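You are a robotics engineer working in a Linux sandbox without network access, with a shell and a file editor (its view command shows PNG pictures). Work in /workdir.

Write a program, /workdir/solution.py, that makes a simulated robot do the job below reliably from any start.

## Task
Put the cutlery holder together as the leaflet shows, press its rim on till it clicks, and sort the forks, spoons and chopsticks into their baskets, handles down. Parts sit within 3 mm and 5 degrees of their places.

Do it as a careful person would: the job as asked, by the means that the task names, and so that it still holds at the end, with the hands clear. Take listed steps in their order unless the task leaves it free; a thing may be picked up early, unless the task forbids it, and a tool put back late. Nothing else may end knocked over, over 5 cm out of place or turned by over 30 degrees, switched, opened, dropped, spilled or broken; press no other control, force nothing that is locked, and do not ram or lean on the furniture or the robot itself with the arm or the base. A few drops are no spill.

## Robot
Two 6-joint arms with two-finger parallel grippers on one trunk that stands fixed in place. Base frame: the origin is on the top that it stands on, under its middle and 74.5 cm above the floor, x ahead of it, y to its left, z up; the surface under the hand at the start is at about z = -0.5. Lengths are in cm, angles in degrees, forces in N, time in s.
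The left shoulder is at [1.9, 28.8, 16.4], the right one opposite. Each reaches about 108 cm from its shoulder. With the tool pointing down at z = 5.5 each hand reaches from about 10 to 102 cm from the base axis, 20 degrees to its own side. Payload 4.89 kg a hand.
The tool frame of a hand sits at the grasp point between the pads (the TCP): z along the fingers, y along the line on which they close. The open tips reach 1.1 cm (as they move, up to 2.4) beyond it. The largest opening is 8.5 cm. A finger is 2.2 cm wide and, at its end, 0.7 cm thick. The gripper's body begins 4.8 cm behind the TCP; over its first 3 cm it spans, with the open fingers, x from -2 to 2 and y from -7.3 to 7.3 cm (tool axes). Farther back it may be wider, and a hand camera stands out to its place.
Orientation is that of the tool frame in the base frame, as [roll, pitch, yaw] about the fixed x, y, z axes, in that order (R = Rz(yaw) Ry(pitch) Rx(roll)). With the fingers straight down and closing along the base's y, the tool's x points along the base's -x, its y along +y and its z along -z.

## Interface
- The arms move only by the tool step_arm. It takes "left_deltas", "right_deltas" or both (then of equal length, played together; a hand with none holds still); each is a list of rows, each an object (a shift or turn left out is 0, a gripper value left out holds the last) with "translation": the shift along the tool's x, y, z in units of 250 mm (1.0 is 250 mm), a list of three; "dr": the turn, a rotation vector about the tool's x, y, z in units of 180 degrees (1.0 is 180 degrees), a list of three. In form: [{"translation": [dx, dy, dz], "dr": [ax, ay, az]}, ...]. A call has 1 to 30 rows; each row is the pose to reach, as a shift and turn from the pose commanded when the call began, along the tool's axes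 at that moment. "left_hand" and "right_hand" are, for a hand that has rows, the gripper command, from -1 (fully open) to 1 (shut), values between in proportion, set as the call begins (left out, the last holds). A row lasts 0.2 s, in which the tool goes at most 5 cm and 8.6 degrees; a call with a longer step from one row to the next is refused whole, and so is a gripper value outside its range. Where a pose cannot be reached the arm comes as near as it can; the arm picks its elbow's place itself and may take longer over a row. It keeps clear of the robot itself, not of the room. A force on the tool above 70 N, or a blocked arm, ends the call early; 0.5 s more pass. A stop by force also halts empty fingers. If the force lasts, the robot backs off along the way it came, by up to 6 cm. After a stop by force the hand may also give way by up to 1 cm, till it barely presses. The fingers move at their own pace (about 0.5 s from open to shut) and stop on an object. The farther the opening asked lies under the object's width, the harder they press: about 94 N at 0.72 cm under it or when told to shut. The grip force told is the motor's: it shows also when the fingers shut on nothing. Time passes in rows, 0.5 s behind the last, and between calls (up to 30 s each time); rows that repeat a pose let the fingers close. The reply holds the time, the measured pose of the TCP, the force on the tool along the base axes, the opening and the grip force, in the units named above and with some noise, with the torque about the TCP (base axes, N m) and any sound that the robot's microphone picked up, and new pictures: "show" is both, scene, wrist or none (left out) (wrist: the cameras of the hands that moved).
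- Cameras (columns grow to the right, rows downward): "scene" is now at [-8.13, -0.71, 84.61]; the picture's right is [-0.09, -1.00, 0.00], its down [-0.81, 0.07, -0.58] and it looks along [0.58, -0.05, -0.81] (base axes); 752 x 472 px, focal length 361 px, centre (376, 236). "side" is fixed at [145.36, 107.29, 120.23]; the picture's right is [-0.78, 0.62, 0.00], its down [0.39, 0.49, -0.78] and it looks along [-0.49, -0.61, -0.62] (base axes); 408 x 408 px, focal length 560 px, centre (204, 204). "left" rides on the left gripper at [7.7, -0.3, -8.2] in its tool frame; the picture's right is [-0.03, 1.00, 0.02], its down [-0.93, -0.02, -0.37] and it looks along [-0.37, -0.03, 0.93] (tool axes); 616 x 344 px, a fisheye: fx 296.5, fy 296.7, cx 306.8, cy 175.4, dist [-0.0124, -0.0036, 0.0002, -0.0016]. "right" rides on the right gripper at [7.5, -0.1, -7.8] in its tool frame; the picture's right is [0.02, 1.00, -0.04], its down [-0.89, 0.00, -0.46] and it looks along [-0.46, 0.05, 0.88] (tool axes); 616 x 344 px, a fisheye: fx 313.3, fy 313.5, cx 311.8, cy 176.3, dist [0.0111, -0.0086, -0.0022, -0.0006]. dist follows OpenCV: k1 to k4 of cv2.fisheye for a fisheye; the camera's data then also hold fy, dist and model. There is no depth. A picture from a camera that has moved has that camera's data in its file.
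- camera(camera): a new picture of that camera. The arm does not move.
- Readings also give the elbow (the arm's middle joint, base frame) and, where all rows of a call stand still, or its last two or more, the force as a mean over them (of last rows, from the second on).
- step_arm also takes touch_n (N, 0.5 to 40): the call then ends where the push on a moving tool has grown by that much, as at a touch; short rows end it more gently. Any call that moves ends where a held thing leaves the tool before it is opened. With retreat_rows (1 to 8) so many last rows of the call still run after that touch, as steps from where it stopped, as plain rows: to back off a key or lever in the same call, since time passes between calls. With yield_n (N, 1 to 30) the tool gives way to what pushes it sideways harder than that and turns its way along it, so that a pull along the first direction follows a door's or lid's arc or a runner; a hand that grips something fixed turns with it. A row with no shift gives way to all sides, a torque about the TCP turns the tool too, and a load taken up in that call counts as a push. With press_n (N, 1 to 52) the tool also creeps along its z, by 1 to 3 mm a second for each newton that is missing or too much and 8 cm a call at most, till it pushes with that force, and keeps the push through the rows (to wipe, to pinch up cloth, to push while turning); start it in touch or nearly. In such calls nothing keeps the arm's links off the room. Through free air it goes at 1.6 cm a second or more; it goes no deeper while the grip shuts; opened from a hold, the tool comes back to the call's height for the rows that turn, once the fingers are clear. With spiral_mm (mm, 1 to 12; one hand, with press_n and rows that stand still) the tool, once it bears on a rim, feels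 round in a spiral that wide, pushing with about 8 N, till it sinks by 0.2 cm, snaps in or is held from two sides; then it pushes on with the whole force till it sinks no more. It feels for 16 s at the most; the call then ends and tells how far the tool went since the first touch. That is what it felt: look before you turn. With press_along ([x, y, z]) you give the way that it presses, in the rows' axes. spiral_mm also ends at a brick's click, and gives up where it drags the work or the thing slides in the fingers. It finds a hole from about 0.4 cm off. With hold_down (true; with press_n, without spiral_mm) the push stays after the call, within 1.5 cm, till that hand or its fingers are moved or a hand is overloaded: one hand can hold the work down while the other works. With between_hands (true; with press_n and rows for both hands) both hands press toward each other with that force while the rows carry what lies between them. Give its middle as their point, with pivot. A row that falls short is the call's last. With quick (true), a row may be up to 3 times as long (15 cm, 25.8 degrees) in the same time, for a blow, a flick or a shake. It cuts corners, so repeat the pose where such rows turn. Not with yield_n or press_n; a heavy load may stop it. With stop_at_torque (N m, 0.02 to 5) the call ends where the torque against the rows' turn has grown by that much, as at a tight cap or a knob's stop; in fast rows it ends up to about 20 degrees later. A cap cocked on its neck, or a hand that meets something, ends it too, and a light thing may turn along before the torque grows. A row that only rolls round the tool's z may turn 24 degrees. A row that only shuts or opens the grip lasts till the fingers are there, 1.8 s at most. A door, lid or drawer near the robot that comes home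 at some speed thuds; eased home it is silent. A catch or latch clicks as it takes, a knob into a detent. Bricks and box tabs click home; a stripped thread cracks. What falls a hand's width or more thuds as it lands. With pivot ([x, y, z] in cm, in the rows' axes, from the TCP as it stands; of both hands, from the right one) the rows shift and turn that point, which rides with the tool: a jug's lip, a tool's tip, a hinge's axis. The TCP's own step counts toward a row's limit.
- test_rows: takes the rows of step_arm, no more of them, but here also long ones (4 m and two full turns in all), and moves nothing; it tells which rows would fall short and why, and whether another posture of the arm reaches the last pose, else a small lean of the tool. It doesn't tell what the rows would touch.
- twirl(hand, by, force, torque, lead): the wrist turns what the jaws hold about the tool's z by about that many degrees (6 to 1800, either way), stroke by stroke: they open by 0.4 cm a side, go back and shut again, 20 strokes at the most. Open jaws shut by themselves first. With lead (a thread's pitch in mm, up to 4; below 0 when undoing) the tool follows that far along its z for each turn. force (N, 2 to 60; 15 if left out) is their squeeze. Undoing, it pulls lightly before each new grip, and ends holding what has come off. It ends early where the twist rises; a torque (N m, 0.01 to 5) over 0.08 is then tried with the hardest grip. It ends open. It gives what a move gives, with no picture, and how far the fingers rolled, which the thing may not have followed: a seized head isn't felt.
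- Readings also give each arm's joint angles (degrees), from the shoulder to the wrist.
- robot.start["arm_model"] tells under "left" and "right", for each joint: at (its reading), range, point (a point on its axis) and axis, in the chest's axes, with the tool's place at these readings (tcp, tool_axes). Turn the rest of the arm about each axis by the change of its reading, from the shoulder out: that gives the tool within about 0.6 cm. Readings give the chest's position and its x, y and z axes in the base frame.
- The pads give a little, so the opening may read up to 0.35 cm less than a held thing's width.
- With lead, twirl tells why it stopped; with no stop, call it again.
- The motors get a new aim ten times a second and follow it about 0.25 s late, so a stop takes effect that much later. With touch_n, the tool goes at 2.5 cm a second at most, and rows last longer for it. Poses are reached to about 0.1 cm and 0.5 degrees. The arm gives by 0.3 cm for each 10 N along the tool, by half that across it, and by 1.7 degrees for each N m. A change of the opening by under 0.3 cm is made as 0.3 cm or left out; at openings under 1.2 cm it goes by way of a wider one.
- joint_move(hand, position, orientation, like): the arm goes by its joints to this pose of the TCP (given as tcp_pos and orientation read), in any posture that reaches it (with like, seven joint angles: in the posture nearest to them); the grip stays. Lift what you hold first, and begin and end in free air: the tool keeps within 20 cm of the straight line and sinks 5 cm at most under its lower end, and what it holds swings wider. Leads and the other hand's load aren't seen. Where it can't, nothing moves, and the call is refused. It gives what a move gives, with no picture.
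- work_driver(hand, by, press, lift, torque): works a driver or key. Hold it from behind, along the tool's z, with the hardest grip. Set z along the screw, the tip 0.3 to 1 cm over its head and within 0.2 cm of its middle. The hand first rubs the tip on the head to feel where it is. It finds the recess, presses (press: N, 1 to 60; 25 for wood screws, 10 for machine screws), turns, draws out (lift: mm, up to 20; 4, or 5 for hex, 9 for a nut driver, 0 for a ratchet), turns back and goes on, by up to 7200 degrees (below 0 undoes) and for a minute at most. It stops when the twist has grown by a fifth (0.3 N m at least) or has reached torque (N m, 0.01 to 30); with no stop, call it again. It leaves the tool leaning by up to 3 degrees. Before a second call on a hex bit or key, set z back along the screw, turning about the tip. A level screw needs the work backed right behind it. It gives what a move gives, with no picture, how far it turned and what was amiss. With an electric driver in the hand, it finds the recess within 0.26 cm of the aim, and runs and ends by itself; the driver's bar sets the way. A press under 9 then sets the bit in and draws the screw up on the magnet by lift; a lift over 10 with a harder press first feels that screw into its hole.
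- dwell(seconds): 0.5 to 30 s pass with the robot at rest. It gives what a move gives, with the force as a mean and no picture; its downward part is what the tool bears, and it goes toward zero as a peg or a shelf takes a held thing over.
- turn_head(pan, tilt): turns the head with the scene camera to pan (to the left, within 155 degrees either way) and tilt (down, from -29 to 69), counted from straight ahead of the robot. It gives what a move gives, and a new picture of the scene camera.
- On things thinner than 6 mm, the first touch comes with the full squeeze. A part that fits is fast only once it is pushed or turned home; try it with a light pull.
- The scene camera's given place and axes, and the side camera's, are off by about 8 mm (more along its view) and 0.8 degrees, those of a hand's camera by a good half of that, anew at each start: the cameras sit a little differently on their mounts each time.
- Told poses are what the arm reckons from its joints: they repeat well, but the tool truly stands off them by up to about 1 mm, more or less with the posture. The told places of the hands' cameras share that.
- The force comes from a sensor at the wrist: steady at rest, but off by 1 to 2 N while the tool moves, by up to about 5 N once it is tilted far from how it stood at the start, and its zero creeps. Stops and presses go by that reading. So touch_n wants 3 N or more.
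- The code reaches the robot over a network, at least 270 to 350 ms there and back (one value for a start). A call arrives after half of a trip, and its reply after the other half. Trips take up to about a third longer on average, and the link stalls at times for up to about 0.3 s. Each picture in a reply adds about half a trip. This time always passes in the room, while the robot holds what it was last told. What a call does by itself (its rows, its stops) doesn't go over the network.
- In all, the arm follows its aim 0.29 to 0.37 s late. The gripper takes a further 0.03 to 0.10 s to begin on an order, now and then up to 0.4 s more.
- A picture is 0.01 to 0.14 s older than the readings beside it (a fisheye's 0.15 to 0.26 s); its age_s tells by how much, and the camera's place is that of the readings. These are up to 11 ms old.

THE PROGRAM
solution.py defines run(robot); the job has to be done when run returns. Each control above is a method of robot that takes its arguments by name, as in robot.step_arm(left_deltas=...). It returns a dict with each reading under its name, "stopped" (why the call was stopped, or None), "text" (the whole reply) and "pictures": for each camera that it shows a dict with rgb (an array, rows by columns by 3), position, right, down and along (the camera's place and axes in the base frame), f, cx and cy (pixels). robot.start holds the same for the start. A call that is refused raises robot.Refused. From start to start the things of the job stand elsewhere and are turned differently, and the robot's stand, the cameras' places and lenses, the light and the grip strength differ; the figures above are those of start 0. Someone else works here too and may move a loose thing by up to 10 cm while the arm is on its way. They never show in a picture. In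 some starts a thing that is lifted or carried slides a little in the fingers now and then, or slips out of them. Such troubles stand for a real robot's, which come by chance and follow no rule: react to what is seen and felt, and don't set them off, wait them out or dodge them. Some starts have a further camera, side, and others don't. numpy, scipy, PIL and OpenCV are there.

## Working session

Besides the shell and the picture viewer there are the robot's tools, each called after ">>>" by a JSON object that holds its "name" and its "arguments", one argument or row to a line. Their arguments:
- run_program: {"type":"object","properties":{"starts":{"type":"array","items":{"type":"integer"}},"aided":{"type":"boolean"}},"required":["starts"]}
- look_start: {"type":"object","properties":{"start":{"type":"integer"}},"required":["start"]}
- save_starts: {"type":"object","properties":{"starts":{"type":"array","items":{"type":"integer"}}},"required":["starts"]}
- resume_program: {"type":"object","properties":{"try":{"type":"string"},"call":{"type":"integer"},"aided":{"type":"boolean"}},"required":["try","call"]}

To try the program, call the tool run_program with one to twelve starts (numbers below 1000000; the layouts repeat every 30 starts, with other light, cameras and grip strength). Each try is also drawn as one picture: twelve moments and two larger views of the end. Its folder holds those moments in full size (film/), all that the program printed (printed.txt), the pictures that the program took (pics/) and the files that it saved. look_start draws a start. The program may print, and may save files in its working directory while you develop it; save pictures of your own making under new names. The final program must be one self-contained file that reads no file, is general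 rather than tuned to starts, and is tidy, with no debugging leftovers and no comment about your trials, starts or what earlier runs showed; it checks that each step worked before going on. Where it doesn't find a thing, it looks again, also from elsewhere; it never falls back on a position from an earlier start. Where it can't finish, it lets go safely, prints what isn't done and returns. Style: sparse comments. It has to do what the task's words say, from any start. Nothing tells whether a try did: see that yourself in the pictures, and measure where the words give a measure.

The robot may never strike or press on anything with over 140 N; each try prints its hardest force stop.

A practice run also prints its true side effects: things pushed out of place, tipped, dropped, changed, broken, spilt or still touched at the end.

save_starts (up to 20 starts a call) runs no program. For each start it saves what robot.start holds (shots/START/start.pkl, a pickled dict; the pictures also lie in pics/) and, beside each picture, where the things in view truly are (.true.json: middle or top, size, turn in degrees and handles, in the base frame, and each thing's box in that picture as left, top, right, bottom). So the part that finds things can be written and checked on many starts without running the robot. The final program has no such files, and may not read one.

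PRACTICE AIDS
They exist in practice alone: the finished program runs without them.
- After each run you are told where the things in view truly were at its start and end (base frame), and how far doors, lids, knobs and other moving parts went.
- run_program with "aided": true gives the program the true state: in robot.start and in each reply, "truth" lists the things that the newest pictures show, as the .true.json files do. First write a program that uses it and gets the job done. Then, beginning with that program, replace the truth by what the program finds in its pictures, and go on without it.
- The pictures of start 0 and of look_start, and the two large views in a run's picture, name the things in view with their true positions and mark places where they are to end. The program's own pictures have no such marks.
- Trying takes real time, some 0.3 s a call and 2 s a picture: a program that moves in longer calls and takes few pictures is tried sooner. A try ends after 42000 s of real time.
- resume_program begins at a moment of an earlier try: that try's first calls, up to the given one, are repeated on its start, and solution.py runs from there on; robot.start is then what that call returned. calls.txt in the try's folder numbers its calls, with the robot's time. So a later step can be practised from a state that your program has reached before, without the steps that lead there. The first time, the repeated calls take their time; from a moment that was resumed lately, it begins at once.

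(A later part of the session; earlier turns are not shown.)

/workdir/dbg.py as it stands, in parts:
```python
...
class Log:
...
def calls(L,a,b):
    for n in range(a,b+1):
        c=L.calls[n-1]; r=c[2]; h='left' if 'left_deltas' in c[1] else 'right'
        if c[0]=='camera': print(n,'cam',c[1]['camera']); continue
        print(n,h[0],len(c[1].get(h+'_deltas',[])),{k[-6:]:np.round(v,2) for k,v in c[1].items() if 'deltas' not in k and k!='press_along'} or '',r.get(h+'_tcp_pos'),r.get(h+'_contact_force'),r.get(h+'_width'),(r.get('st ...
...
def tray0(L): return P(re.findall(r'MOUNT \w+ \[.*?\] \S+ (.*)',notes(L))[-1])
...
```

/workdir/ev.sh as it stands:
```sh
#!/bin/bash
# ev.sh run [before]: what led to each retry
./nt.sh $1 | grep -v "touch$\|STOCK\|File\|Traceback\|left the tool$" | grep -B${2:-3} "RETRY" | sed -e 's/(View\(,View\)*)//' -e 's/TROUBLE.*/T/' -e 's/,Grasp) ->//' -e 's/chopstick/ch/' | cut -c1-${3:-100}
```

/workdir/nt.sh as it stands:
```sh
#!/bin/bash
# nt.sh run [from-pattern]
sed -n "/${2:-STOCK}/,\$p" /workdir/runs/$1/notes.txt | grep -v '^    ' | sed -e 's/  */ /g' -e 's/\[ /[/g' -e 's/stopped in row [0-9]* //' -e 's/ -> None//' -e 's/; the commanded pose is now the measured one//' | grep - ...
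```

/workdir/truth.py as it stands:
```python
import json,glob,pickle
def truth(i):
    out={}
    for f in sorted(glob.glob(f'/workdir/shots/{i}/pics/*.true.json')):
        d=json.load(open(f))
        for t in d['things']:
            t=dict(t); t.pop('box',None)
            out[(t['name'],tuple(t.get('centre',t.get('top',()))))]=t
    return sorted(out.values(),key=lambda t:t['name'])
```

>>> {"name": "run_program", "arguments": {
  "starts": [169,170,171,172,173,174,175,176,177,178,179,189]
}}

```text
start 169: the program ran to its end; ended at 1824 s after 751 calls; force stops 0; side effects: none; picture: runs/024_start169/film.png
truly, at the start (base frame, cm): steel sleeve middle [58.6, 12.4, 4.7], turned 88.0 degrees; green chopstick basket middle [29.1, -16.9, 5.7], turned -94.0 degrees; red chopstick middle [41.6, -20.5, 1.6], turned 85.0 degrees; red chopstick middle [37.1, -20.1, 1.3], turned -107.0 degrees; red chopstick middle [39.7, 42.8, 1.6], turned -84.0 degrees; red chopstick middle [36.2, 42.1, 1.6], turned -89.0 degrees; blue spoon basket middle [30.2, 34.6, 5.7], turned -79.0 degrees; cream spoon middle [51.9, -24.0, 1.1], turned 1.0 degrees; cream spoon middle [53.2, -11.7, 1.1], turned -173.0 degrees; cream spoon middle [53.4, 30.5, 1.1], turned -1.0 degrees; cream spoon middle [52.4, 42.6, 1.1], turned -161.0 degrees; red fork basket middle [25.3, -34.0, 5.4], turned 105.0 degrees; cream fork middle [52.8, -31.2, 1.1], turned 23.0 degrees; cream fork middle [52.4, -19.1, 1.1], turned 5.0 degrees; cream fork middle [53.0, 35.9, 1.1], turned 15.0 degrees; cream fork middle [49.5, 54.3, 1.1], turned 154.0 degrees
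truly, at the end (base frame, cm): steel sleeve middle [41.2, 10.9, 5.3], turned 91.0 degrees; green chopstick basket middle [41.4, 3.2, 6.3], turned -90.0 degrees; red chopstick middle [40.0, 1.5, 12.1], turned -180.0 degrees; red chopstick middle [43.0, 1.5, 12.1], turned 1.0 degrees; red chopstick middle [42.9, 5.2, 12.1], turned -180.0 degrees; red chopstick middle [39.9, 5.1, 12.1], turned 0.0 degrees; blue spoon basket middle [41.3, 11.0, 6.3], turned -90.0 degrees; cream spoon middle [39.0, 12.7, 9.4], turned -180.0 degrees; cream spoon middle [39.5, 8.5, 9.4], turned -122.0 degrees; cream spoon middle [42.0, 9.7, 9.4], turned 162.0 degrees; cream spoon middle [42.0, 12.8, 9.5], turned -173.0 degrees; red fork basket middle [41.1, 18.7, 6.3], turned 91.0 degrees; cream fork middle [41.7, 20.4, 9.8], turned -179.0 degrees; cream fork middle [41.7, 17.4, 9.8], turned 161.0 degrees; cream fork middle [38.8, 20.9, 9.8], turned 166.0 degrees; cream fork middle [38.8, 16.4, 9.8], turned -158.0 degrees
retry: the green basket slipped out of the fingers
retry: the fingers missed the rim
retry: the chopstick slipped out of the fingers
The holder is assembled and the cutlery is sorted.
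real 1875 s, cpu 121 s

start 170: the program ran to its end; ended at 1762 s after 738 calls; force stops 0; side effects: none; picture: runs/024_start170/film.png
truly, at the start (base frame, cm): steel sleeve middle [59.2, 1.8, 4.3], turned -98.0 degrees; green chopstick basket middle [30.9, -27.2, 5.3], turned 79.0 degrees; red chopstick middle [41.8, -29.3, 1.2], turned -91.0 degrees; red chopstick middle [38.2, -29.3, 1.2], turned 94.0 degrees; red chopstick middle [42.9, 33.4, 1.2], turned 75.0 degrees; red chopstick middle [39.4, 33.9, 1.2], turned 78.0 degrees; blue spoon basket middle [32.8, 28.4, 5.3], turned 84.0 degrees; cream spoon middle [53.1, -35.6, 0.7], turned -7.0 degrees; cream spoon middle [52.0, -21.7, 0.7], turned 161.0 degrees; cream spoon middle [55.3, 18.6, 0.7], turned -9.0 degrees; cream spoon middle [53.9, 32.9, 0.7], turned -7.0 degrees; red fork basket middle [27.8, -44.4, 5.1], turned 9.0 degrees; cream fork middle [51.3, -40.7, 0.7], turned -8.0 degrees; cream fork middle [52.3, -28.1, 0.7], turned -7.0 degrees; cream fork middle [55.5, 23.7, 0.7], turned 9.0 degrees; cream fork middle [52.1, 43.1, 0.7], turned 117.0 degrees
truly, at the end (base frame, cm): steel sleeve middle [43.1, 2.2, 4.9], turned -91.0 degrees; green chopstick basket middle [43.0, -5.6, 5.9], turned 89.0 degrees; red chopstick middle [41.6, -3.7, 11.7], turned -172.0 degrees; red chopstick middle [41.5, -7.4, 11.7], turned -172.0 degrees; red chopstick middle [44.5, -3.8, 11.7], turned -172.0 degrees; red chopstick middle [44.4, -7.5, 11.7], turned -172.0 degrees; blue spoon basket middle [43.1, 2.2, 5.9], turned 89.0 degrees; cream spoon middle [40.9, 4.5, 9.0], turned 158.0 degrees; cream spoon middle [41.1, -0.3, 9.1], turned -131.0 degrees; cream spoon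 middle [43.7, -0.1, 9.0], turned -159.0 degrees; cream spoon middle [43.7, 3.5, 9.0], turned -159.0 degrees; red fork basket middle [43.2, 9.9, 5.9], turned -91.0 degrees; cream fork middle [43.9, 11.8, 9.4], turned 179.0 degrees; cream fork middle [43.9, 8.6, 9.4], turned 155.0 degrees; cream fork middle [41.0, 11.8, 9.4], turned 179.0 degrees; cream fork middle [41.2, 7.8, 9.4], turned -154.0 degrees
retry: the fingers missed the rim
The holder is assembled and the cutlery is sorted.
real 1829 s, cpu 94 s

start 171: the program ran to its end; ended at 1709 s after 704 calls; force stops 0; side effects: none; picture: runs/024_start171/film.png
truly, at the start (base frame, cm): steel sleeve middle [63.8, 6.3, 4.8], turned -83.0 degrees; green chopstick basket middle [39.9, -21.0, 5.8], turned -71.0 degrees; red chopstick middle [50.6, -27.5, 1.7], turned -76.0 degrees; red chopstick middle [46.8, -27.7, 1.7], turned 101.0 degrees; red chopstick middle [44.4, 35.6, 1.7], turned 107.0 degrees; red chopstick middle [40.6, 34.9, 1.7], turned 102.0 degrees; blue spoon basket middle [35.4, 29.8, 5.8], turned 77.0 degrees; cream spoon middle [64.6, -30.1, 1.2], turned 178.0 degrees; cream spoon middle [62.5, -17.3, 1.2], turned 19.0 degrees; cream spoon middle [57.5, 21.4, 1.2], turned -176.0 degrees; cream spoon middle [56.7, 33.8, 1.2], turned -175.0 degrees; red fork basket middle [36.9, -41.3, 5.6], turned -119.0 degrees; cream fork middle [63.3, -37.2, 1.2], turned 18.0 degrees; cream fork middle [61.3, -25.1, 1.2], turned 178.0 degrees; cream fork middle [58.7, 28.3, 1.2], turned -1.0 degrees; cream fork middle [53.1, 44.8, 1.2], turned 174.0 degrees
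truly, at the end (base frame, cm): steel sleeve middle [48.4, 4.0, 5.4], turned -84.0 degrees; green chopstick basket middle [49.1, -3.6, 6.4], turned -85.0 degrees; red chopstick middle [47.5, -1.9, 12.2], turned -175.0 degrees; red chopstick middle [47.7, -5.6, 12.2], turned -175.0 degrees; red chopstick middle [50.3, -1.8, 12.2], turned -175.0 degrees; red chopstick middle [50.6, -5.3, 12.2], turned -175.0 degrees; blue spoon basket middle [48.4, 4.0, 6.4], turned 95.0 degrees; cream spoon middle [46.3, 1.6, 9.5], turned -154.0 degrees; cream spoon middle [46.0, 5.5, 9.5], turned -175.0 degrees; cream spoon middle [48.9, 6.1, 9.5], turned 172.0 degrees; cream spoon middle [49.2, 2.6, 9.5], turned 168.0 degrees; red fork basket middle [47.6, 11.6, 6.4], turned -85.0 degrees; cream fork middle [48.4, 9.7, 9.9], turned -175.0 degrees; cream fork middle [48.0, 13.7, 9.9], turned -177.0 degrees; cream fork middle [45.1, 13.3, 9.9], turned -175.0 degrees; cream fork middle [45.5, 9.1, 9.9], turned -157.0 degrees
The holder is assembled and the cutlery is sorted.
real 1801 s, cpu 75 s

start 172: the program ran to its end; ended at 1531 s after 637 calls; force stops 0; side effects: none; picture: runs/024_start172/film.png
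truly, at the start (base frame, cm): steel sleeve middle [61.9, -0.6, 4.9], turned -94.0 degrees; green chopstick basket middle [38.2, 27.3, 5.9], turned 5.0 degrees; red chopstick middle [43.8, -30.8, 1.7], turned 86.0 degrees; red chopstick middle [40.4, -30.1, 1.7], turned -95.0 degrees; red chopstick middle [48.5, 31.7, 1.7], turned 93.0 degrees; red chopstick middle [45.0, 31.7, 1.7], turned 86.0 degrees; blue spoon basket middle [34.0, -31.4, 5.9], turned 172.0 degrees; cream spoon middle [58.1, -36.5, 1.2], turned -4.0 degrees; cream spoon middle [56.8, -26.4, 1.2], turned -6.0 degrees; cream spoon middle [58.7, 19.7, 1.2], turned -6.0 degrees; cream spoon middle [58.9, 28.7, 1.2], turned -2.0 degrees; red fork basket middle [29.3, -45.2, 5.6], turned -109.0 degrees; cream fork middle [52.0, -42.7, 1.3], turned -170.0 degrees; cream fork middle [54.6, -30.9, 1.3], turned -7.0 degrees; cream fork middle [58.8, 23.4, 1.3], turned 3.0 degrees; cream fork middle [56.5, 40.4, 1.2], turned -64.0 degrees
truly, at the end (base frame, cm): steel sleeve middle [47.1, 0.5, 5.5], turned -94.0 degrees; green chopstick basket middle [46.5, -7.2, 6.5], turned -95.0 degrees; red chopstick middle [45.3, -5.3, 12.3], turned -171.0 degrees; red chopstick middle [44.8, -8.9, 12.3], turned -171.0 degrees; red chopstick middle [47.8, -9.2, 12.3], turned -171.0 degrees; red chopstick middle [48.2, -5.6, 12.3], turned -171.0 degrees; blue spoon basket middle [47.0, 0.5, 6.5], turned -94.0 degrees; cream spoon middle [44.8, 2.4, 9.5], turned 173.0 degrees; cream spoon middle [44.9, -2.0, 9.6], turned -121.0 degrees; cream spoon middle [47.7, 2.2, 9.5], turned 179.0 degrees; cream spoon middle [47.4, -1.9, 9.5], turned -164.0 degrees; red fork basket middle [47.5, 8.1, 6.5], turned -94.0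 degrees; cream fork middle [49.4, 9.9, 10.0], turned 0.0 degrees; cream fork middle [48.0, 6.3, 9.9], turned 176.0 degrees; cream fork middle [45.4, 10.2, 9.9], turned 176.0 degrees; cream fork middle [45.1, 6.0, 9.9], turned -163.0 degrees
The holder is assembled and the cutlery is sorted.
real 1603 s, cpu 64 s

start 173: the program ran to its end; ended at 1725 s after 720 calls; force stops 1, the hardest at 70 N; side effects: none; picture: runs/024_start173/film.png
truly, at the start (base frame, cm): steel sleeve middle [66.7, 7.6, 4.3], turned -83.0 degrees; green chopstick basket middle [42.8, -36.4, 5.3], turned -159.0 degrees; red chopstick middle [53.2, -26.2, 1.2], turned -78.0 degrees; red chopstick middle [50.0, -26.3, 1.2], turned 102.0 degrees; red chopstick middle [48.3, 36.3, 1.2], turned 100.0 degrees; red chopstick middle [44.9, 36.3, 1.2], turned -71.0 degrees; blue spoon basket middle [39.7, -20.8, 5.3], turned -177.0 degrees; cream spoon middle [67.5, -28.4, 0.7], turned -161.0 degrees; cream spoon middle [66.6, -16.9, 0.7], turned 12.0 degrees; cream spoon middle [62.2, 24.1, 0.7], turned 9.0 degrees; cream spoon middle [59.1, 34.8, 0.7], turned -175.0 degrees; red fork basket middle [39.6, 31.2, 5.3], turned 89.0 degrees; cream fork middle [64.2, -35.1, 0.7], turned -146.0 degrees; cream fork middle [65.5, -21.5, 0.7], turned -5.0 degrees; cream fork middle [60.0, 29.4, 0.7], turned -174.0 degrees; cream fork middle [58.3, 47.3, 0.7], turned -172.0 degrees
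truly, at the end (base frame, cm): steel sleeve middle [51.6, 4.9, 4.9], turned -85.0 degrees; green chopstick basket middle [52.2, -2.7, 5.9], turned -86.0 degrees; red chopstick middle [50.9, -4.7, 11.7], turned 4.0 degrees; red chopstick middle [50.7, -0.9, 11.7], turned 4.0 degrees; red chopstick middle [53.8, -4.4, 11.7], turned -143.0 degrees; red chopstick middle [53.6, -0.8, 11.7], turned -60.0 degrees; blue spoon basket middle [51.6, 5.0, 5.9], turned -85.0 degrees; cream spoon middle [52.4, 3.3, 9.0], turned -175.0 degrees; cream spoon middle [49.2, 6.4, 9.0], turned -171.0 degrees; cream spoon middle [59.1, 5.4, 0.7], turned 96.0 degrees; cream spoon middle [49.5, 2.5, 9.0], turned -157.0 degrees; red fork basket middle [51.0, 12.5, 5.9], turned 95.0 degrees; cream fork middle [64.2, -35.1, 0.7], turned -146.0 degrees; cream fork middle [65.4, -21.5, 0.7], turned -5.0 degrees; cream fork middle [59.9, 29.4, 0.7], turned -174.0 degrees; cream fork middle [58.2, 47.3, 0.7], turned -172.0 degrees
retry: the spoon is not where it was
retry: the fingers missed the spoon
retry: the fingers missed the spoon
retry: the fingers missed the spoon
retry: the fingers missed the spoon
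retry: the fingers missed the spoon
retry: the fingers missed the spoon
retry: the fingers missed the spoon
retry: the fingers missed the spoon
Stopped: the fingers missed the spoon. Not done: sorting spoon 4, sorting fork 1, sorting fork 2, sorting fork 3, sorting fork 4.
real 1808 s, cpu 168 s

start 174: the program ran to its end; ended at 1619 s after 673 calls; force stops 0; side effects: none; picture: runs/024_start174/film.png
truly, at the start (base frame, cm): steel sleeve middle [65.5, -1.6, 4.6], turned -94.0 degrees; green chopstick basket middle [36.7, -29.3, 5.6], turned 154.0 degrees; red chopstick middle [50.2, -32.1, 1.5], turned -104.0 degrees; red chopstick middle [46.5, -31.2, 1.2], turned -115.0 degrees; red chopstick middle [49.8, 31.6, 1.5], turned 99.0 degrees; red chopstick middle [46.2, 31.2, 1.2], turned 109.0 degrees; blue spoon basket middle [40.6, 22.9, 5.6], turned -106.0 degrees; cream spoon middle [64.1, -35.3, 1.0], turned 1.0 degrees; cream spoon middle [62.5, -22.8, 1.0], turned -172.0 degrees; cream spoon middle [62.7, 18.8, 1.0], turned 160.0 degrees; cream spoon middle [65.6, 32.2, 1.0], turned -151.0 degrees; red fork basket middle [57.8, -49.0, 5.2], turned -160.0 degrees; cream fork middle [60.0, -39.6, 1.0], turned 4.0 degrees; cream fork middle [62.9, -30.8, 1.0], turned -2.0 degrees; cream fork middle [62.2, 24.2, 1.0], turned -22.0 degrees; cream fork middle [59.9, 42.0, 1.0], turned 179.0 degrees
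truly, at the end (base frame, cm): steel sleeve middle [51.0, -0.1, 5.2], turned -90.0 degrees; green chopstick basket middle [51.0, -7.8, 6.2], turned 89.0 degrees; red chopstick middle [49.5, -9.6, 12.0], turned -148.0 degrees; red chopstick middle [49.5, -6.1, 12.0], turned -1.0 degrees; red chopstick middle [52.4, -9.6, 12.0], turned -148.0 degrees; red chopstick middle [52.4, -6.1, 12.0], turned -148.0 degrees; blue spoon basket middle [51.0, 0.0, 6.2], turned -90.0 degrees; cream spoon middle [51.6, 1.7, 9.3], turned -180.0 degrees; cream spoon middle [51.6, -2.3, 9.3], turned -158.0 degrees; cream spoon middle [48.8, -2.3, 9.3], turned -156.0 degrees; cream spoon middle [49.6, 1.7, 9.4], turned -36.0 degrees; red fork basket middle [51.1, 7.7, 6.2], turned 90.0 degrees; cream fork middle [51.7, 5.7, 9.7], turned -169.0 degrees; cream fork middle [51.7, 9.7, 9.7], turned 168.0 degrees; cream fork middle [48.9, 9.7, 9.7], turned 165.0 degrees; cream fork middle [48.9, 5.5, 9.8], turned -150.0 degrees
retry: the chopstick does not go into its slot
The holder is assembled and the cutlery is sorted.
real 1772 s, cpu 77 s

start 175: the program ran to its end; ended at 1593 s after 673 calls; force stops 0; side effects: none; picture: runs/024_start175/film.png
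truly, at the start (base frame, cm): steel sleeve middle [65.9, 5.9, 4.7], turned 79.0 degrees; green chopstick basket middle [42.3, 31.7, 5.7], turned -107.0 degrees; red chopstick middle [51.1, -26.1, 1.6], turned 80.0 degrees; red chopstick middle [47.2, -25.9, 1.6], turned -93.0 degrees; red chopstick middle [51.5, 36.3, 1.6], turned -94.0 degrees; red chopstick middle [47.6, 36.4, 1.6], turned -88.0 degrees; blue spoon basket middle [41.6, -27.6, 5.7], turned 85.0 degrees; cream spoon middle [62.1, -30.2, 1.1], turned 5.0 degrees; cream spoon middle [64.2, -17.1, 1.1], turned 168.0 degrees; cream spoon middle [62.5, 23.2, 1.1], turned -7.0 degrees; cream spoon middle [62.2, 36.0, 1.1], turned -2.0 degrees; red fork basket middle [56.8, -43.7, 5.3], turned 92.0 degrees; cream fork middle [60.4, -37.5, 1.1], turned 2.0 degrees; cream fork middle [64.8, -24.7, 1.1], turned 4.0 degrees; cream fork middle [64.9, 29.0, 1.1], turned 178.0 degrees; cream fork middle [61.9, 45.8, 1.1], turned 137.0 degrees
truly, at the end (base frame, cm): steel sleeve middle [52.2, 4.9, 5.3], turned 90.0 degrees; green chopstick basket middle [52.2, -2.7, 6.3], turned -90.0 degrees; red chopstick middle [53.6, -4.5, 12.1], turned -176.0 degrees; red chopstick middle [50.7, -4.5, 12.1], turned -176.0 degrees; red chopstick middle [53.6, -1.0, 12.1], turned -176.0 degrees; red chopstick middle [50.8, -0.9, 12.1], turned -176.0 degrees; blue spoon basket middle [52.3, 5.0, 6.3], turned 90.0 degrees; cream spoon middle [52.9, 3.0, 9.4], turned -179.0 degrees; cream spoon middle [52.9, 6.7, 9.4], turned -173.0 degrees; cream spoon middle [50.0, 2.7, 9.4], turned -159.0 degrees; cream spoon middle [50.0, 6.8, 9.4], turned 178.0 degrees; red fork basket middle [52.3, 12.6, 6.3], turned 90.0 degrees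; cream fork middle [50.0, 14.6, 9.8], turned 180.0 degrees; cream fork middle [53.0, 14.5, 9.9], turned 180.0 degrees; cream fork middle [50.0, 10.3, 9.8], turned -158.0 degrees; cream fork middle [52.9, 10.9, 9.8], turned 180.0 degrees
The holder is assembled and the cutlery is sorted.
real 1697 s, cpu 73 s

start 176: the program ran to its end; ended at 2080 s after 828 calls; force stops 0; side effects: none; picture: runs/024_start176/film.png
truly, at the start (base frame, cm): steel sleeve middle [69.2, -8.5, 4.8], turned 78.0 degrees; green chopstick basket middle [38.2, -31.3, 5.8], turned -68.0 degrees; red chopstick middle [48.6, -34.9, 1.7], turned 93.0 degrees; red chopstick middle [44.7, -34.9, 1.7], turned 96.0 degrees; red chopstick middle [53.6, 27.9, 1.7], turned -97.0 degrees; red chopstick middle [49.4, 27.8, 1.7], turned -94.0 degrees; blue spoon basket middle [38.8, -43.9, 5.8], turned -41.0 degrees; cream spoon middle [59.1, -40.0, 1.2], turned 10.0 degrees; cream spoon middle [58.8, -27.9, 1.2], turned 148.0 degrees; cream spoon middle [66.2, 13.5, 1.2], turned -154.0 degrees; cream spoon middle [64.3, 36.9, 1.2], turned -4.0 degrees; red fork basket middle [43.3, 21.0, 5.8], turned -4.0 degrees; cream fork middle [59.5, -46.6, 1.2], turned -7.0 degrees; cream fork middle [59.7, -34.9, 1.2], turned -179.0 degrees; cream fork middle [65.6, 19.0, 1.2], turned 18.0 degrees; cream fork middle [67.1, 26.8, 1.2], turned -171.0 degrees
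truly, at the end (base frame, cm): steel sleeve middle [51.8, -3.7, 5.4], turned 85.0 degrees; green chopstick basket middle [51.2, -11.5, 6.4], turned -95.0 degrees; red chopstick middle [52.9, -9.9, 12.2], turned -116.0 degrees; red chopstick middle [49.7, -13.2, 12.2], turned -116.0 degrees; red chopstick middle [49.9, -9.6, 12.2], turned -70.0 degrees; red chopstick middle [52.6, -13.5, 12.2], turned -116.0 degrees; blue spoon basket middle [51.9, -3.7, 6.4], turned -95.0 degrees; cream spoon middle [52.3, -6.0, 9.5], turned -163.0 degrees; cream spoon middle [49.8, -6.1, 9.5], turned -127.0 degrees; cream spoon middle [52.7, -2.1, 9.5], turned 175.0 degrees; cream spoon middle [49.7, -2.2, 9.5], turned -167.0 degrees; red fork basket middle [52.4, 3.9, 6.4], turned -95.0 degrees; cream fork middle [53.1, 5.4, 9.9], turned -170.0 degrees; cream fork middle [53.2, 2.7, 9.9], turned 132.0 degrees; cream fork middle [50.3, 6.4, 9.8], turned 154.0 degrees; cream fork middle [50.4, 3.0, 9.9], turned 120.0 degrees
retry: the blue basket slipped out of the fingers
retry: the right arm has no free way
retry: the chopstick slipped out of the fingers
retry: the right arm has no free way
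retry: the chopstick slid in the fingers
retry: the chopstick slid in the fingers
The holder is assembled and the cutlery is sorted.
real 2152 s, cpu 134 s

start 177: the program ran to its end; ended at 1600 s after 669 calls; force stops 0; side effects: none; picture: runs/024_start177/film.png
truly, at the start (base frame, cm): steel sleeve middle [57.8, 1.3, 4.9], turned -78.0 degrees; green chopstick basket middle [31.4, 31.8, 5.9], turned -84.0 degrees; red chopstick middle [42.2, -24.0, 1.7], turned 97.0 degrees; red chopstick middle [38.9, -23.3, 1.7], turned 101.0 degrees; red chopstick middle [39.3, 39.2, 1.7], turned 86.0 degrees; red chopstick middle [35.6, 38.8, 1.7], turned 95.0 degrees; blue spoon basket middle [32.2, -18.8, 5.9], turned 93.0 degrees; cream spoon middle [56.4, -26.3, 1.2], turned -1.0 degrees; cream spoon middle [54.2, -16.4, 1.2], turned 14.0 degrees; cream spoon middle [56.2, 21.4, 1.2], turned -55.0 degrees; cream spoon middle [51.9, 36.0, 1.2], turned 174.0 degrees; red fork basket middle [26.9, -32.0, 5.6], turned 134.0 degrees; cream fork middle [54.3, -30.9, 1.2], turned -5.0 degrees; cream fork middle [54.4, -20.9, 1.2], turned 1.0 degrees; cream fork middle [53.9, 31.1, 1.2], turned -1.0 degrees; cream fork middle [54.7, 48.2, 1.2], turned -152.0 degrees
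truly, at the end (base frame, cm): steel sleeve middle [42.3, 7.6, 5.5], turned -87.0 degrees; green chopstick basket middle [42.6, -0.1, 6.5], turned -87.0 degrees; red chopstick middle [40.9, 1.7, 12.3], turned -159.0 degrees; red chopstick middle [41.1, -2.0, 12.3], turned -159.0 degrees; red chopstick middle [43.8, 1.4, 12.3], turned -87.0 degrees; red chopstick middle [44.0, -1.8, 12.3], turned -159.0 degrees; blue spoon basket middle [42.2, 7.6, 6.5], turned 93.0 degrees; cream spoon middle [40.0, 5.8, 9.5], turned -176.0 degrees; cream spoon middle [39.9, 9.2, 9.5], turned -177.0 degrees; cream spoon middle [43.9, 9.4, 9.6], turned 3.0 degrees; cream spoon middle [42.9, 6.3, 9.5], turned 161.0 degrees; red fork basket middle [41.9, 15.2, 6.5], turned 92.0 degrees; cream fork middle [42.4, 17.2, 9.9], turned -177.0 degrees; cream fork middle [39.5, 16.8, 9.9], turned -178.0 degrees; cream fork middle [42.5, 13.5, 9.9], turned -178.0 degrees; cream fork middle [39.6, 12.9, 9.9], turned -167.0 degrees
The holder is assembled and the cutlery is sorted.
real 1762 s, cpu 69 s

start 178: the program ran to its end; ended at 1603 s after 647 calls; force stops 0; side effects: none; picture: runs/024_start178/film.png
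truly, at the start (base frame, cm): steel sleeve middle [67.0, 5.2, 4.8], turned -82.0 degrees; green chopstick basket middle [42.3, -22.7, 5.8], turned 0.0 degrees; red chopstick middle [53.2, -28.4, 1.6], turned -87.0 degrees; red chopstick middle [49.5, -29.2, 1.6], turned 91.0 degrees; red chopstick middle [49.1, 33.9, 1.6], turned 93.0 degrees; red chopstick middle [45.2, 33.9, 1.6], turned -97.0 degrees; blue spoon basket middle [38.4, 26.2, 5.8], turned 99.0 degrees; cream spoon middle [67.3, -31.0, 1.1], turned -5.0 degrees; cream spoon middle [63.3, -20.5, 1.1], turned 7.0 degrees; cream spoon middle [63.0, 22.0, 1.1], turned 17.0 degrees; cream spoon middle [62.3, 33.4, 1.1], turned -167.0 degrees; red fork basket middle [39.7, -44.7, 5.5], turned -127.0 degrees; cream fork middle [66.5, -37.5, 1.1], turned 15.0 degrees; cream fork middle [64.1, -26.2, 1.1], turned -6.0 degrees; cream fork middle [60.5, 27.3, 1.1], turned 3.0 degrees; cream fork middle [60.9, 39.3, 1.1], turned -176.0 degrees
truly, at the end (base frame, cm): steel sleeve middle [51.5, 2.6, 5.4], turned -86.0 degrees; green chopstick basket middle [52.0, -5.0, 6.4], turned 94.0 degrees; red chopstick middle [50.5, -6.8, 12.2], turned -173.0 degrees; red chopstick middle [53.5, -6.7, 12.2], turned -173.0 degrees; red chopstick middle [53.2, -3.1, 12.2], turned -173.0 degrees; red chopstick middle [50.4, -3.3, 12.2], turned -173.0 degrees; blue spoon basket middle [51.4, 2.7, 6.4], turned 95.0 degrees; cream spoon middle [52.2, 0.9, 9.4], turned -175.0 degrees; cream spoon middle [49.0, 3.8, 9.4], turned -154.0 degrees; cream spoon middle [52.8, 3.8, 9.5], turned -99.0 degrees; cream spoon middle [49.3, 0.2, 9.4], turned -154.0 degrees; red fork basket middle [50.8, 10.3, 6.4], turned -86.0 degrees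; cream fork middle [51.3, 12.0, 9.8], turned -174.0 degrees; cream fork middle [51.5, 8.9, 9.8], turned 179.0 degrees; cream fork middle [48.5, 11.5, 9.9], turned -160.0 degrees; cream fork middle [49.0, 7.8, 9.9], turned -129.0 degrees
retry: the fingers missed the fork
retry: it did not end in its place
The holder is assembled and the cutlery is sorted.
real 1686 s, cpu 64 s

start 179: the program ran to its end; ended at 1572 s after 654 calls; force stops 0; side effects: none; picture: runs/024_start179/film.png
truly, at the start (base frame, cm): steel sleeve middle [60.5, -10.0, 4.3], turned -102.0 degrees; green chopstick basket middle [36.9, 28.1, 5.3], turned 162.0 degrees; red chopstick middle [41.5, -41.0, 1.2], turned -99.0 degrees; red chopstick middle [37.5, -40.8, 1.2], turned 83.0 degrees; red chopstick middle [46.6, 21.3, 1.2], turned -86.0 degrees; red chopstick middle [43.1, 21.8, 1.2], turned 85.0 degrees; blue spoon basket middle [31.6, -35.8, 5.3], turned -175.0 degrees; cream spoon middle [54.8, -44.5, 0.7], turned 173.0 degrees; cream spoon middle [54.5, -33.5, 0.7], turned -13.0 degrees; cream spoon middle [59.7, 7.6, 0.7], turned -10.0 degrees; cream spoon middle [56.3, 19.9, 0.7], turned -177.0 degrees; red fork basket middle [29.7, -56.7, 4.9], turned 15.0 degrees; cream fork middle [54.2, -49.8, 0.7], turned 168.0 degrees; cream fork middle [52.4, -39.8, 0.7], turned 2.0 degrees; cream fork middle [56.9, 12.0, 0.7], turned -3.0 degrees; cream fork middle [57.7, 33.6, 0.4], turned -123.0 degrees
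truly, at the end (base frame, cm): steel sleeve middle [44.4, -9.4, 4.9], turned -95.0 degrees; green chopstick basket middle [43.7, -17.1, 5.9], turned 85.0 degrees; red chopstick middle [42.8, -15.2, 11.7], turned -5.0 degrees; red chopstick middle [42.1, -18.8, 11.7], turned -5.0 degrees; red chopstick middle [45.3, -19.0, 11.7], turned -5.0 degrees; red chopstick middle [45.6, -15.4, 11.7], turned -5.0 degrees; blue spoon basket middle [44.4, -9.3, 5.9], turned 85.0 degrees; cream spoon middle [41.9, -11.3, 9.0], turned -164.0 degrees; cream spoon middle [44.9, -11.1, 9.0], turned 175.0 degrees; cream spoon middle [45.2, -7.6, 9.0], turned 175.0 degrees; cream spoon middle [42.3, -7.4, 9.0], turned 175.0 degrees; red fork basket middle [45.1, -1.7, 5.9], turned 85.0 degrees; cream fork middle [42.7, -3.6, 9.4], turned -174.0 degrees; cream fork middle [45.5, -3.6, 9.4], turned 175.0 degrees; cream fork middle [45.8, -0.4, 9.4], turned -164.0 degrees; cream fork middle [42.9, -0.1, 9.4], turned -166.0 degrees
The holder is assembled and the cutlery is sorted.
real 1790 s, cpu 80 s

start 189: the program ran to its end; ended at 1703 s after 700 calls; force stops 0; side effects: none; picture: runs/024_start189/film.png
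truly, at the start (base frame, cm): steel sleeve middle [57.8, -4.4, 4.2], turned -82.0 degrees; green chopstick basket middle [31.8, -32.6, 5.2], turned -76.0 degrees; red chopstick middle [40.5, -37.8, 1.1], turned 89.0 degrees; red chopstick middle [36.6, -37.9, 1.1], turned -103.0 degrees; red chopstick middle [42.3, 24.9, 1.1], turned 96.0 degrees; red chopstick middle [38.2, 25.2, 1.1], turned -88.0 degrees; blue spoon basket middle [32.2, 27.9, 5.2], turned 111.0 degrees; cream spoon middle [50.3, -42.4, 0.6], turned -173.0 degrees; cream spoon middle [52.9, -29.7, 0.6], turned 10.0 degrees; cream spoon middle [53.2, 11.5, 0.6], turned -176.0 degrees; cream spoon middle [52.4, 24.5, 0.6], turned 4.0 degrees; red fork basket middle [24.3, -48.7, 4.9], turned 106.0 degrees; cream fork middle [50.2, -47.8, 0.6], turned -163.0 degrees; cream fork middle [52.1, -35.8, 0.6], turned -12.0 degrees; cream fork middle [53.5, 16.8, 0.6], turned -3.0 degrees; cream fork middle [51.7, 29.3, 0.6], turned -178.0 degrees
truly, at the end (base frame, cm): steel sleeve middle [42.1, -6.3, 4.8], turned -91.0 degrees; green chopstick basket middle [42.0, -14.0, 5.8], turned -91.0 degrees; red chopstick middle [40.5, -15.8, 11.6], turned -154.0 degrees; red chopstick middle [43.8, -15.9, 11.6], turned -1.0 degrees; red chopstick middle [43.4, -12.4, 11.6], turned -154.0 degrees; red chopstick middle [40.5, -12.2, 11.6], turned -154.0 degrees; blue spoon basket middle [42.2, -6.3, 5.8], turned 89.0 degrees; cream spoon middle [39.8, -8.3, 8.9], turned -176.0 degrees; cream spoon middle [39.9, -4.6, 8.9], turned 178.0 degrees; cream spoon middle [42.7, -8.2, 8.9], turned 179.0 degrees; cream spoon middle [42.8, -4.4, 8.9], turned 167.0 degrees; red fork basket middle [42.3, 1.4, 5.8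], turned 88.0 degrees; cream fork middle [43.1, -0.8, 9.4], turned -168.0 degrees; cream fork middle [40.0, 3.2, 9.3], turned 178.0 degrees; cream fork middle [43.0, 3.3, 9.3], turned 178.0 degrees; cream fork middle [39.9, -0.8, 9.3], turned -160.0 degrees
retry: the blue basket slipped out of the fingers
retry: the spoon slipped out of the fingers
The holder is assembled and the cutlery is sorted.
real 1804 s, cpu 98 s
```

```bash
cd /workdir && ./nt.sh 024_start173 "RETRY the spoon is not" | grep -v "holder\|filled\|glance\|load\| in \[" | cut -c1-150 | tail -n +18 | head -60; grep -c leant runs/024*/notes.txt | tr '\n' ' '
```

```text
#439 confirm (spoon[67.36 -28.4 0.03][0.6 0.1 -160.6],(View,View)) -> True
#443 shut right 0.99
#444 take (right,spoon[67.36 -28.4 0.03][0.6 0.1 -160.6],Grasp) ->
#467 stands spoon [51.65 5.03 0.12][0. 0. 5.2] [1.45 -1.8 ]
#473 shut left 0.27
#474 lifted [0.5 0.6 -2.6] [-0.08 0.24 -0.03]
#480 leaflet [35.59 -1.42 -0.68][0. 0. 4.7]
#485 leaflet [35.53 -1.33 -0.68][0. 0. 5.3]
#485 slide_leaflet ([35.53 -1.43 -0.68][0. 0. 4.7])
#485 PLAN spoon left tilt 0 open 1.5 cost 119.3
#487 confirm (spoon[59.02 5.29 0.1 ][0.6 -0.5 98.7],(View)) -> True
#490 confirm (spoon[58.98 5.33 0.03][-0. 0. 99.1],(View,View)) -> True
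#494 shut left 0.0
#496 RETRY the fingers missed the spoon
#513 STOCK fo(64,-35,0.1) fo(65,-22,0.0) fo(60,30,-0.1) fo(58,47,-0.4) sp(59,5,-0.2)
#513 PLAN spoon left tilt 0 open 1.5 cost 119.5
#516 confirm (spoon[59.03 5.29 0.1 ][0.4 -0.4 100.2],(View)) -> True
#519 confirm (spoon[59.1 5.24 0.24][1.5 -1.2 99.7],(View,View)) -> True
#523 shut left 0.0
#525 RETRY the fingers missed the spoon
#542 STOCK fo(65,-22,-0.0) fo(58,48,-0.1) fo(64,-35,-0.1) sp(59,5,-0.2) fo(60,29,-0.0)
#542 PLAN spoon right tilt 27 open 1.5 cost 121.5
#545 confirm (spoon[58.9 5.19 0.09][0. -0. 99.8],(View)) -> True
#548 confirm (spoon[58.84 5.14 -0.04][1.1 -0.9 99.3],(View,View)) -> True
#552 shut right 0.0
#554 RETRY the fingers missed the spoon
#572 STOCK fo(60,29,-0.2) fo(65,-22,-0.0) fo(64,-35,-0.1) sp(59,5,-0.2) fo(58,47,-0.7)
#572 PLAN spoon left tilt 27 open 1.5 cost 121.9
#575 confirm (spoon[58.79 5.22 0.03][0.7 -0.6 99.4],(View)) -> True
#578 confirm (spoon[58.78 5.21 0.04][0.2 -0.2 99.6],(View,View)) -> True
#582 shut left 0.0
#584 RETRY the fingers missed the spoon
#601 STOCK fo(58,48,-0.2) fo(65,-22,0.0) fo(64,-35,0.0) fo(60,30,-0.1) sp(59,5,-0.1)
#601 PLAN spoon left tilt -27 open 1.5 cost 122.2
#604 confirm (spoon[58.95 5.26 0.09][0.6 -0.5 99.6],(View)) -> True
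#607 confirm (spoon[58.96 5.22 0.11][1.3 -1.1 99.2],(View,View)) -> True
#611 shut left 0.0
#613 RETRY the fingers missed the spoon
#630 STOCK sp(59,5,-0.0) fo(65,-22,-0.0) fo(58,48,-0.3) fo(60,29,-0.1) fo(64,-35,0.0)
#630 PLAN spoon right tilt -27 open 1.5 cost 122.3
#632 confirm (spoon[58.9 5.12 0.2 ][0.6 -0.5 99.4],(View)) -> True
#635 confirm (spoon[58.9 5.11 0.21][0.8 -0.6 99.3],(View,View)) -> True
#639 shut right 0.0
#641 RETRY the fingers missed the spoon
#659 STOCK fo(60,29,-0.1) fo(64,-35,-0.1) fo(65,-22,-0.0) sp(59,5,-0.2) fo(58,47,-0.3)
#659 PLAN spoon left tilt 0 open 1.5 cost 123.2
#662 confirm (spoon[58.61 5.19 0.03][0.4 -0.3 98.3],(View)) -> True
#665 confirm (spoon[58.62 5.21 0.05][0.2 -0.2 98.4],(View,View)) -> True
#669 TEXT stops so far: 1, the hardest at 70 N / (left hand): the force on the tool passed its limit at 70 N (the readings are from after the stop)
#669 shut left 0.0
#670 TEXT stops so far: 1, the hardest at 70 N
#671 TEXT stops so far: 1, the hardest at 70 N
#671 RETRY the fingers missed the spoon
#672 TEXT stops so far: 1, the hardest at 70 N
#673 TEXT stops so far: 1, the hardest at 70 N
#674 TEXT stops so far: 1, the hardest at 70 N
#676 TEXT stops so far: 1, the hardest at 70 N
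#678 TEXT stops so far: 1, the hardest at 70 N
#680 TEXT stops so far: 1, the hardest at 70 N
#682 TEXT stops so far: 1, the hardest at 70 N
runs/024_start169/notes.txt:0 runs/024_start170/notes.txt:5 runs/024_start171/notes.txt:0 runs/024_start172/notes.txt:0 runs/024_start173/notes.txt:0 runs/024_start174/notes.txt:0 runs/024_start175/notes.txt:0 runs/024_start176/notes.txt:15 runs/024_start177/notes.txt:0 runs/024_start178/notes.txt:0 runs/024_start179/notes.txt:0 runs/024_start189/notes.txt:0 
```

```bash
cd /workdir && for s in 169 170 174 176 178; do echo == $s; ./ev.sh 024_start$s 4 120; done
```

```text
== 169
#84 confirm (green basket[29.1 -16.94 0.55][-0.5 0. -4. ],) -> True
#87 confirm (green basket[29.11 -16.86 0.42][0.1 0.3 -3.8],) -> True
#91 shut right 0.41
#92 LOST green basket 0.0 [29.15 -16.86 15.53][123.1 -131.1 -1. ]
#92 RETRY the green basket slipped out of the fingers
--
#188 PLAN rim left tilt 0 open 3.0 cost 0.6
#190 confirm (rim[31.24 10.79 0.51][0. 0. 1.],) -> True
#193 confirm (rim[31.22 10.77 0.51][0. 0. 1.],) -> True
#197 shut left 0.0
#199 RETRY the fingers missed the rim
--
#324 shut right 0.52
#325 take (right,ch[37.16 -20.06 0.45][2.9 2.2 -107. ]
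#326 LOST ch 0.0 [50.93 -3.94 10.29][-123.8 130.4 0.5]
#326 set_down (right,([53.27 2.32 2.36][-128.4 126.2 0. ])) T
#326 RETRY the ch slipped out of the fingers
== 170
#158 PLAN rim left tilt 0 open 3.0 cost 0.7
#161 confirm (rim[33.08 2.34 0.14][0. 0. -1.1],) -> True
#164 confirm (rim[33.08 2.34 0.14][0. 0. -1.1],) -> True
#168 shut left 0.0
#170 RETRY the fingers missed the rim
== 174
#279 in [0.09 -0.01 4.8 ] [-0.5 -1.9 -1.5] 0.52
#286 load ch [-0.04 -0.03 0.03][0. -1.1 0.1] 0.62 2 0
#288 glance [0.05 0.01 0. ][0. 0. 0.2] 0.79
#293 in [0.04 0.01 4.69] [-0.4 -1.4 -2.3] 0.52
#295 RETRY the ch does not go into its slot
== 176
#108 confirm (blue basket[38.86 -44.04 0.42][-0.8 -0. 49.3],) -> True
#111 confirm (blue basket[38.78 -43.98 0.49][-0.2 0.2 49.5],) -> True
#115 shut right 0.39
#116 LOST blue basket 0.0 [38.73 -43.94 15.63][-62.5 -168.6 0.2]
#116 RETRY the blue basket slipped out of the fingers
--
#357 confirm (ch[41.76 -10.88 -0.33][-0.1 -0.4 -95.3],) -> True
#360 confirm (ch[41.71 -11.02 -0.29][1.5 1.1 -94.4],) -> True
#366 shut right 0.51
#367 take (right,ch[41.71 -11.02 -0.29][1.5 1.1 -94.4]
#367 RETRY the right arm has no free way
#374 LOST ch 0.0 [41.54 -13.09 10.39][-96.9 -89.9 -52.5]
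#374 set_down (right,([41.55 -13.09 2.84][-96.7 -90.2 -52.7],[64.82 -3.21 3.05][59.1 -113.3 30.9],[63.86 -2.86 3.05][89.
#374 RETRY the ch slipped out of the fingers
--
#394 confirm (ch[41.77 -10.82 -0.27][-0.5 -0.4 -94.9],) -> True
#397 confirm (ch[41.67 -11.03 -0.06][0.5 0.5 -94.4],) -> True
#403 shut right 0.51
#404 take (right,ch[41.67 -11.03 -0.06][0.5 0.5 -94.4]
#404 RETRY the right arm has no free way
--
#434 confirm (ch[41.7 -10.88 -0.15][-0.5 -0.5 -95. ],) -> True
#437 confirm (ch[41.64 -11.05 -0.04][0.5 0.5 -94.5],) -> True
#443 shut right 0.51
#444 take (right,ch[41.64 -11.05 -0.04][0.5 0.5 -94.5]
#445 RETRY the ch slid in the fingers
#450 set_down (right,([41.5 -13.07 2.86][-98.3 -90.7 -51.6],[64.83 -3.2 2.78][59.4 -113.8 30.7],[63.86 -2.85 2.78][89.7 
#450 RETRY the ch slid in the fingers
== 178
#454 PLAN fork left tilt 35 open 2.6 cost 10.4
#456 confirm (fork[60.77 39.34 0.54][0.6 0. -176.3],) -> True
#459 confirm (fork[60.76 39.37 0.58][0.1 0. -176.4],) -> True
#463 shut left 0.0
#465 RETRY the fingers missed the fork
--
#583 glance [-0.04 -0.04 0. ][0. 0. -0.2] 0.69
#588 in [-0. -0.06 -0.01] [0.1 1.3 -1.4] 0.88
#595 holder [-0.03 -0.96 0. ][0. 0. -0.1] 0.65
#595 filled 0.08
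#595 RETRY it did not end in its place
```

```bash
cd /workdir && for s in 170 176; do echo == $s; grep -B2 leant runs/024_start$s/notes.txt | sed 's/  */ /g' | cut -c1-170; done; cat > /tmp/a.py <<'EOF'
from dbg import *
for d,ns in (('024_start169',[197]),('024_start170',[168]),('024_start173',[494,523,552,669]),('024_start178',[463]),('023_start159',[392])):
    L=Log(d)
    for n in ns: print(d,'level',tray0(L)[2,3]); calls(L,n-3,n)
EOF
./py /tmp/a.py | sed "s/np.float64//; s/np.int64//"
```

```text
== 170
#673 confirm (fork[ 51.31 -40.71 -0.06][ 0. 0.6 -8.7],(View)) -> True
#676 confirm (fork[ 51.25 -40.66 -0.01][-0. -0.1 -8.5],(View,View)) -> True
#679 TEXT the left upper arm leant on something, up to 13 N
#680 TEXT the left upper arm leant on something, up to 11 N
#681 TEXT the left upper arm leant on something, up to 12 N / stopped in row 8 (left hand): touch
#682 TEXT the left upper arm leant on something, up to 12 N
#682 shut left 1.08
#683 TEXT the left upper arm leant on something, up to 16 N
== 176
#489 shut right 0.48
#490 take (right,chopstick[ 41.72 -11.09 -0.23][ 1.3 0.9 -94.9],Grasp) ->
#494 TEXT the right upper arm leant on something, up to 37 N / hardest press of base, trunk or arm so far: 37 N
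#495 TEXT the right upper arm leant on something, up to 36 N / hardest press of base, trunk or arm so far: 37 N
#497 TEXT the right upper arm leant on something, up to 36 N / hardest press of base, trunk or arm so far: 37 N
#499 TEXT the right upper arm leant on something, up to 35 N / hardest press of base, trunk or arm so far: 37 N
#499 load chopstick [ 0.01 -0.04 0.03][ 0.6 -1.2 -0.1] 0.79 2 0
#500 TEXT the right upper arm leant on something, up to 34 N / hardest press of base, trunk or arm so far: 37 N
#501 glance [0.17 0.1 0. ][ 0. 0. -0.2] 0.77
#502 TEXT the right upper arm leant on something, up to 22 N / hardest press of base, trunk or arm so far: 37 N
--
#522 TEXT hardest press of base, trunk or arm so far: 37 N
#522 take (right,spoon[ 58.84 -27.86 0.54][ 0.1 -0. 148.6],Grasp) ->
#523 TEXT the right upper arm leant on something, up to 22 N / hardest press of base, trunk or arm so far: 37 N
#524 TEXT the right upper arm leant on something, up to 22 N / hardest press of base, trunk or arm so far: 37 N
#526 TEXT the right upper arm leant on something, up to 21 N / hardest press of base, trunk or arm so far: 37 N
#528 TEXT the right upper arm leant on something, up to 21 N / hardest press of base, trunk or arm so far: 37 N
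#528 load spoon [ 0.05 -0.06 -0.05][-1.1 0.5 -0.4] 0.42 2 0
#529 TEXT the right upper arm leant on something, up to 25 N / hardest press of base, trunk or arm so far: 37 N
#530 glance [0.16 0.09 0. ][ 0. 0. -0.1] 0.76
#531 TEXT the right upper arm leant on something, up to 25 N / hardest press of base, trunk or arm so far: 37 N
--
#597 TEXT hardest press of base, trunk or arm so far: 37 N
#598 TEXT hardest press of base, trunk or arm so far: 37 N
#599 TEXT the right upper arm leant on something, up to 19 N / hardest press of base, trunk or arm so far: 37 N
#600 TEXT the right upper arm leant on something, up to 18 N / hardest press of base, trunk or arm so far: 37 N
#600 shut right 0.96
#601 TEXT the right upper arm leant on something, up to 22 N / hardest press of base, trunk or arm so far: 37 N
024_start169 level 0.51
194 l 4  [32.67, 14.67, 7.05] [-0.4, -0.4, 1.0] 3.04  
195 r 0 {'econds': (0.5)} [23.39, -28.75, 67.28] [0.1, -0.4, 0.2] 8.53  
196 l 11 {'ouch_n': (5)} [32.66, 14.63, 3.62] [-0.3, 0.5, 0.1] 3.04  
197 l 3 {'t_hand': (1.0)} [32.67, 14.63, 3.61] [-0.5, 0.7, 0.2] 0.0  
024_start170 level 0.14
165 l 4  [34.71, 6.21, 6.7] [0.5, 0.2, 0.3] 3.04  
166 r 0 {'econds': (0.5)} [23.47, -28.8, 67.23] [0.4, 0.5, 0.9] 8.49  
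167 l 11 {'ouch_n': (5)} [34.62, 6.18, 3.31] [0.3, 0.0, 0.1] 3.04  
168 l 3 {'t_hand': (1.0)} [34.62, 6.18, 3.31] [0.3, -0.1, 0.0] 0.0  
024_start173 level 0.12
491 l 4  [59.89, 6.07, 6.47] [-0.2, 0.1, 0.4] 1.53  
492 r 0 {'econds': (0.5)} [23.19, -28.31, 67.41] [1.3, -0.8, -0.7] 8.52  
493 l 11 {'ouch_n': (5)} [59.91, 6.08, 3.13] [-0.3, -0.4, -0.2] 1.53  
494 l 3 {'t_hand': (1.0)} [60.0, 6.11, 3.39] [0.2, 0.2, 6.7] 0.0  
024_start173 level 0.12
520 l 4  [60.09, 5.77, 6.67] [0.1, 0.0, -0.4] 1.47  
521 r 0 {'econds': (0.5)} [23.3, -28.4, 67.25] [1.1, 0.7, -1.2] 8.52  
522 l 11 {'ouch_n': (5)} [60.03, 5.95, 3.27] [-0.5, -0.2, 0.1] 1.47  
523 l 3 {'t_hand': (1.0)} [60.04, 5.94, 3.4] [0.2, -0.5, 2.6] 0.0  
024_start173 level 0.12
549 r 4  [59.99, 5.1, 6.66] [1.5, 2.1, -0.7] 1.53  
550 r 0 {'econds': (0.5)} [59.98, 5.11, 6.7] [1.6, 2.2, -0.6] 1.53  
551 r 11 {'ouch_n': (5)} [60.0, 5.33, 3.32] [1.9, 1.7, -0.7] 1.53  
552 r 3 {'t_hand': (1.0)} [60.07, 5.26, 3.52] [4.2, 1.7, 5.4] 0.0  
024_start173 level 0.12
666 l 4  [59.54, 5.92, 6.46] [0.0, -0.7, -0.1] 1.47  
667 r 0 {'econds': (0.5)} [23.47, -28.41, 67.43] [1.7, 0.2, -0.9] 8.52  
668 l 11 {'ouch_n': (5)} [59.56, 6.0, 3.09] [0.0, -0.3, -0.4] 1.47  
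669 l 3 {'t_hand': (1.0)} [60.01, 6.02, 3.75] [-0.2, -0.5, -0.1] 0.0 row 1  
024_start178 level 0.61
460 l 4  [59.38, 39.25, 6.81] [-1.1, -0.5, 1.8] 2.55  
461 r 0 {'econds': (0.5)} [23.31, -28.71, 67.25] [0.2, 1.5, -0.3] 8.48  
462 l 11 {'ouch_n': (5)} [59.4, 39.27, 3.34] [-1.5, -0.3, 2.2] 2.55  
463 l 3 {'t_hand': (1.0)} [59.4, 39.27, 3.34] [-1.4, -0.3, 2.3] 0.0  
023_start159 level -0.05
389 r 4  [48.3, -42.61, 6.14] [0.5, 0.3, -0.3] 2.56  
390 r 0 {'econds': (0.5)} [48.31, -42.62, 6.16] [0.4, 0.2, -0.4] 2.56  
391 r 11 {'ouch_n': (5)} [48.34, -42.73, 2.95] [0.8, 0.5, 0.4] 2.56 row 11 
392 r 3 {'t_hand': (1.0)} [48.34, -42.73, 2.95] [0.6, 0.2, -0.3] 0.0  
```

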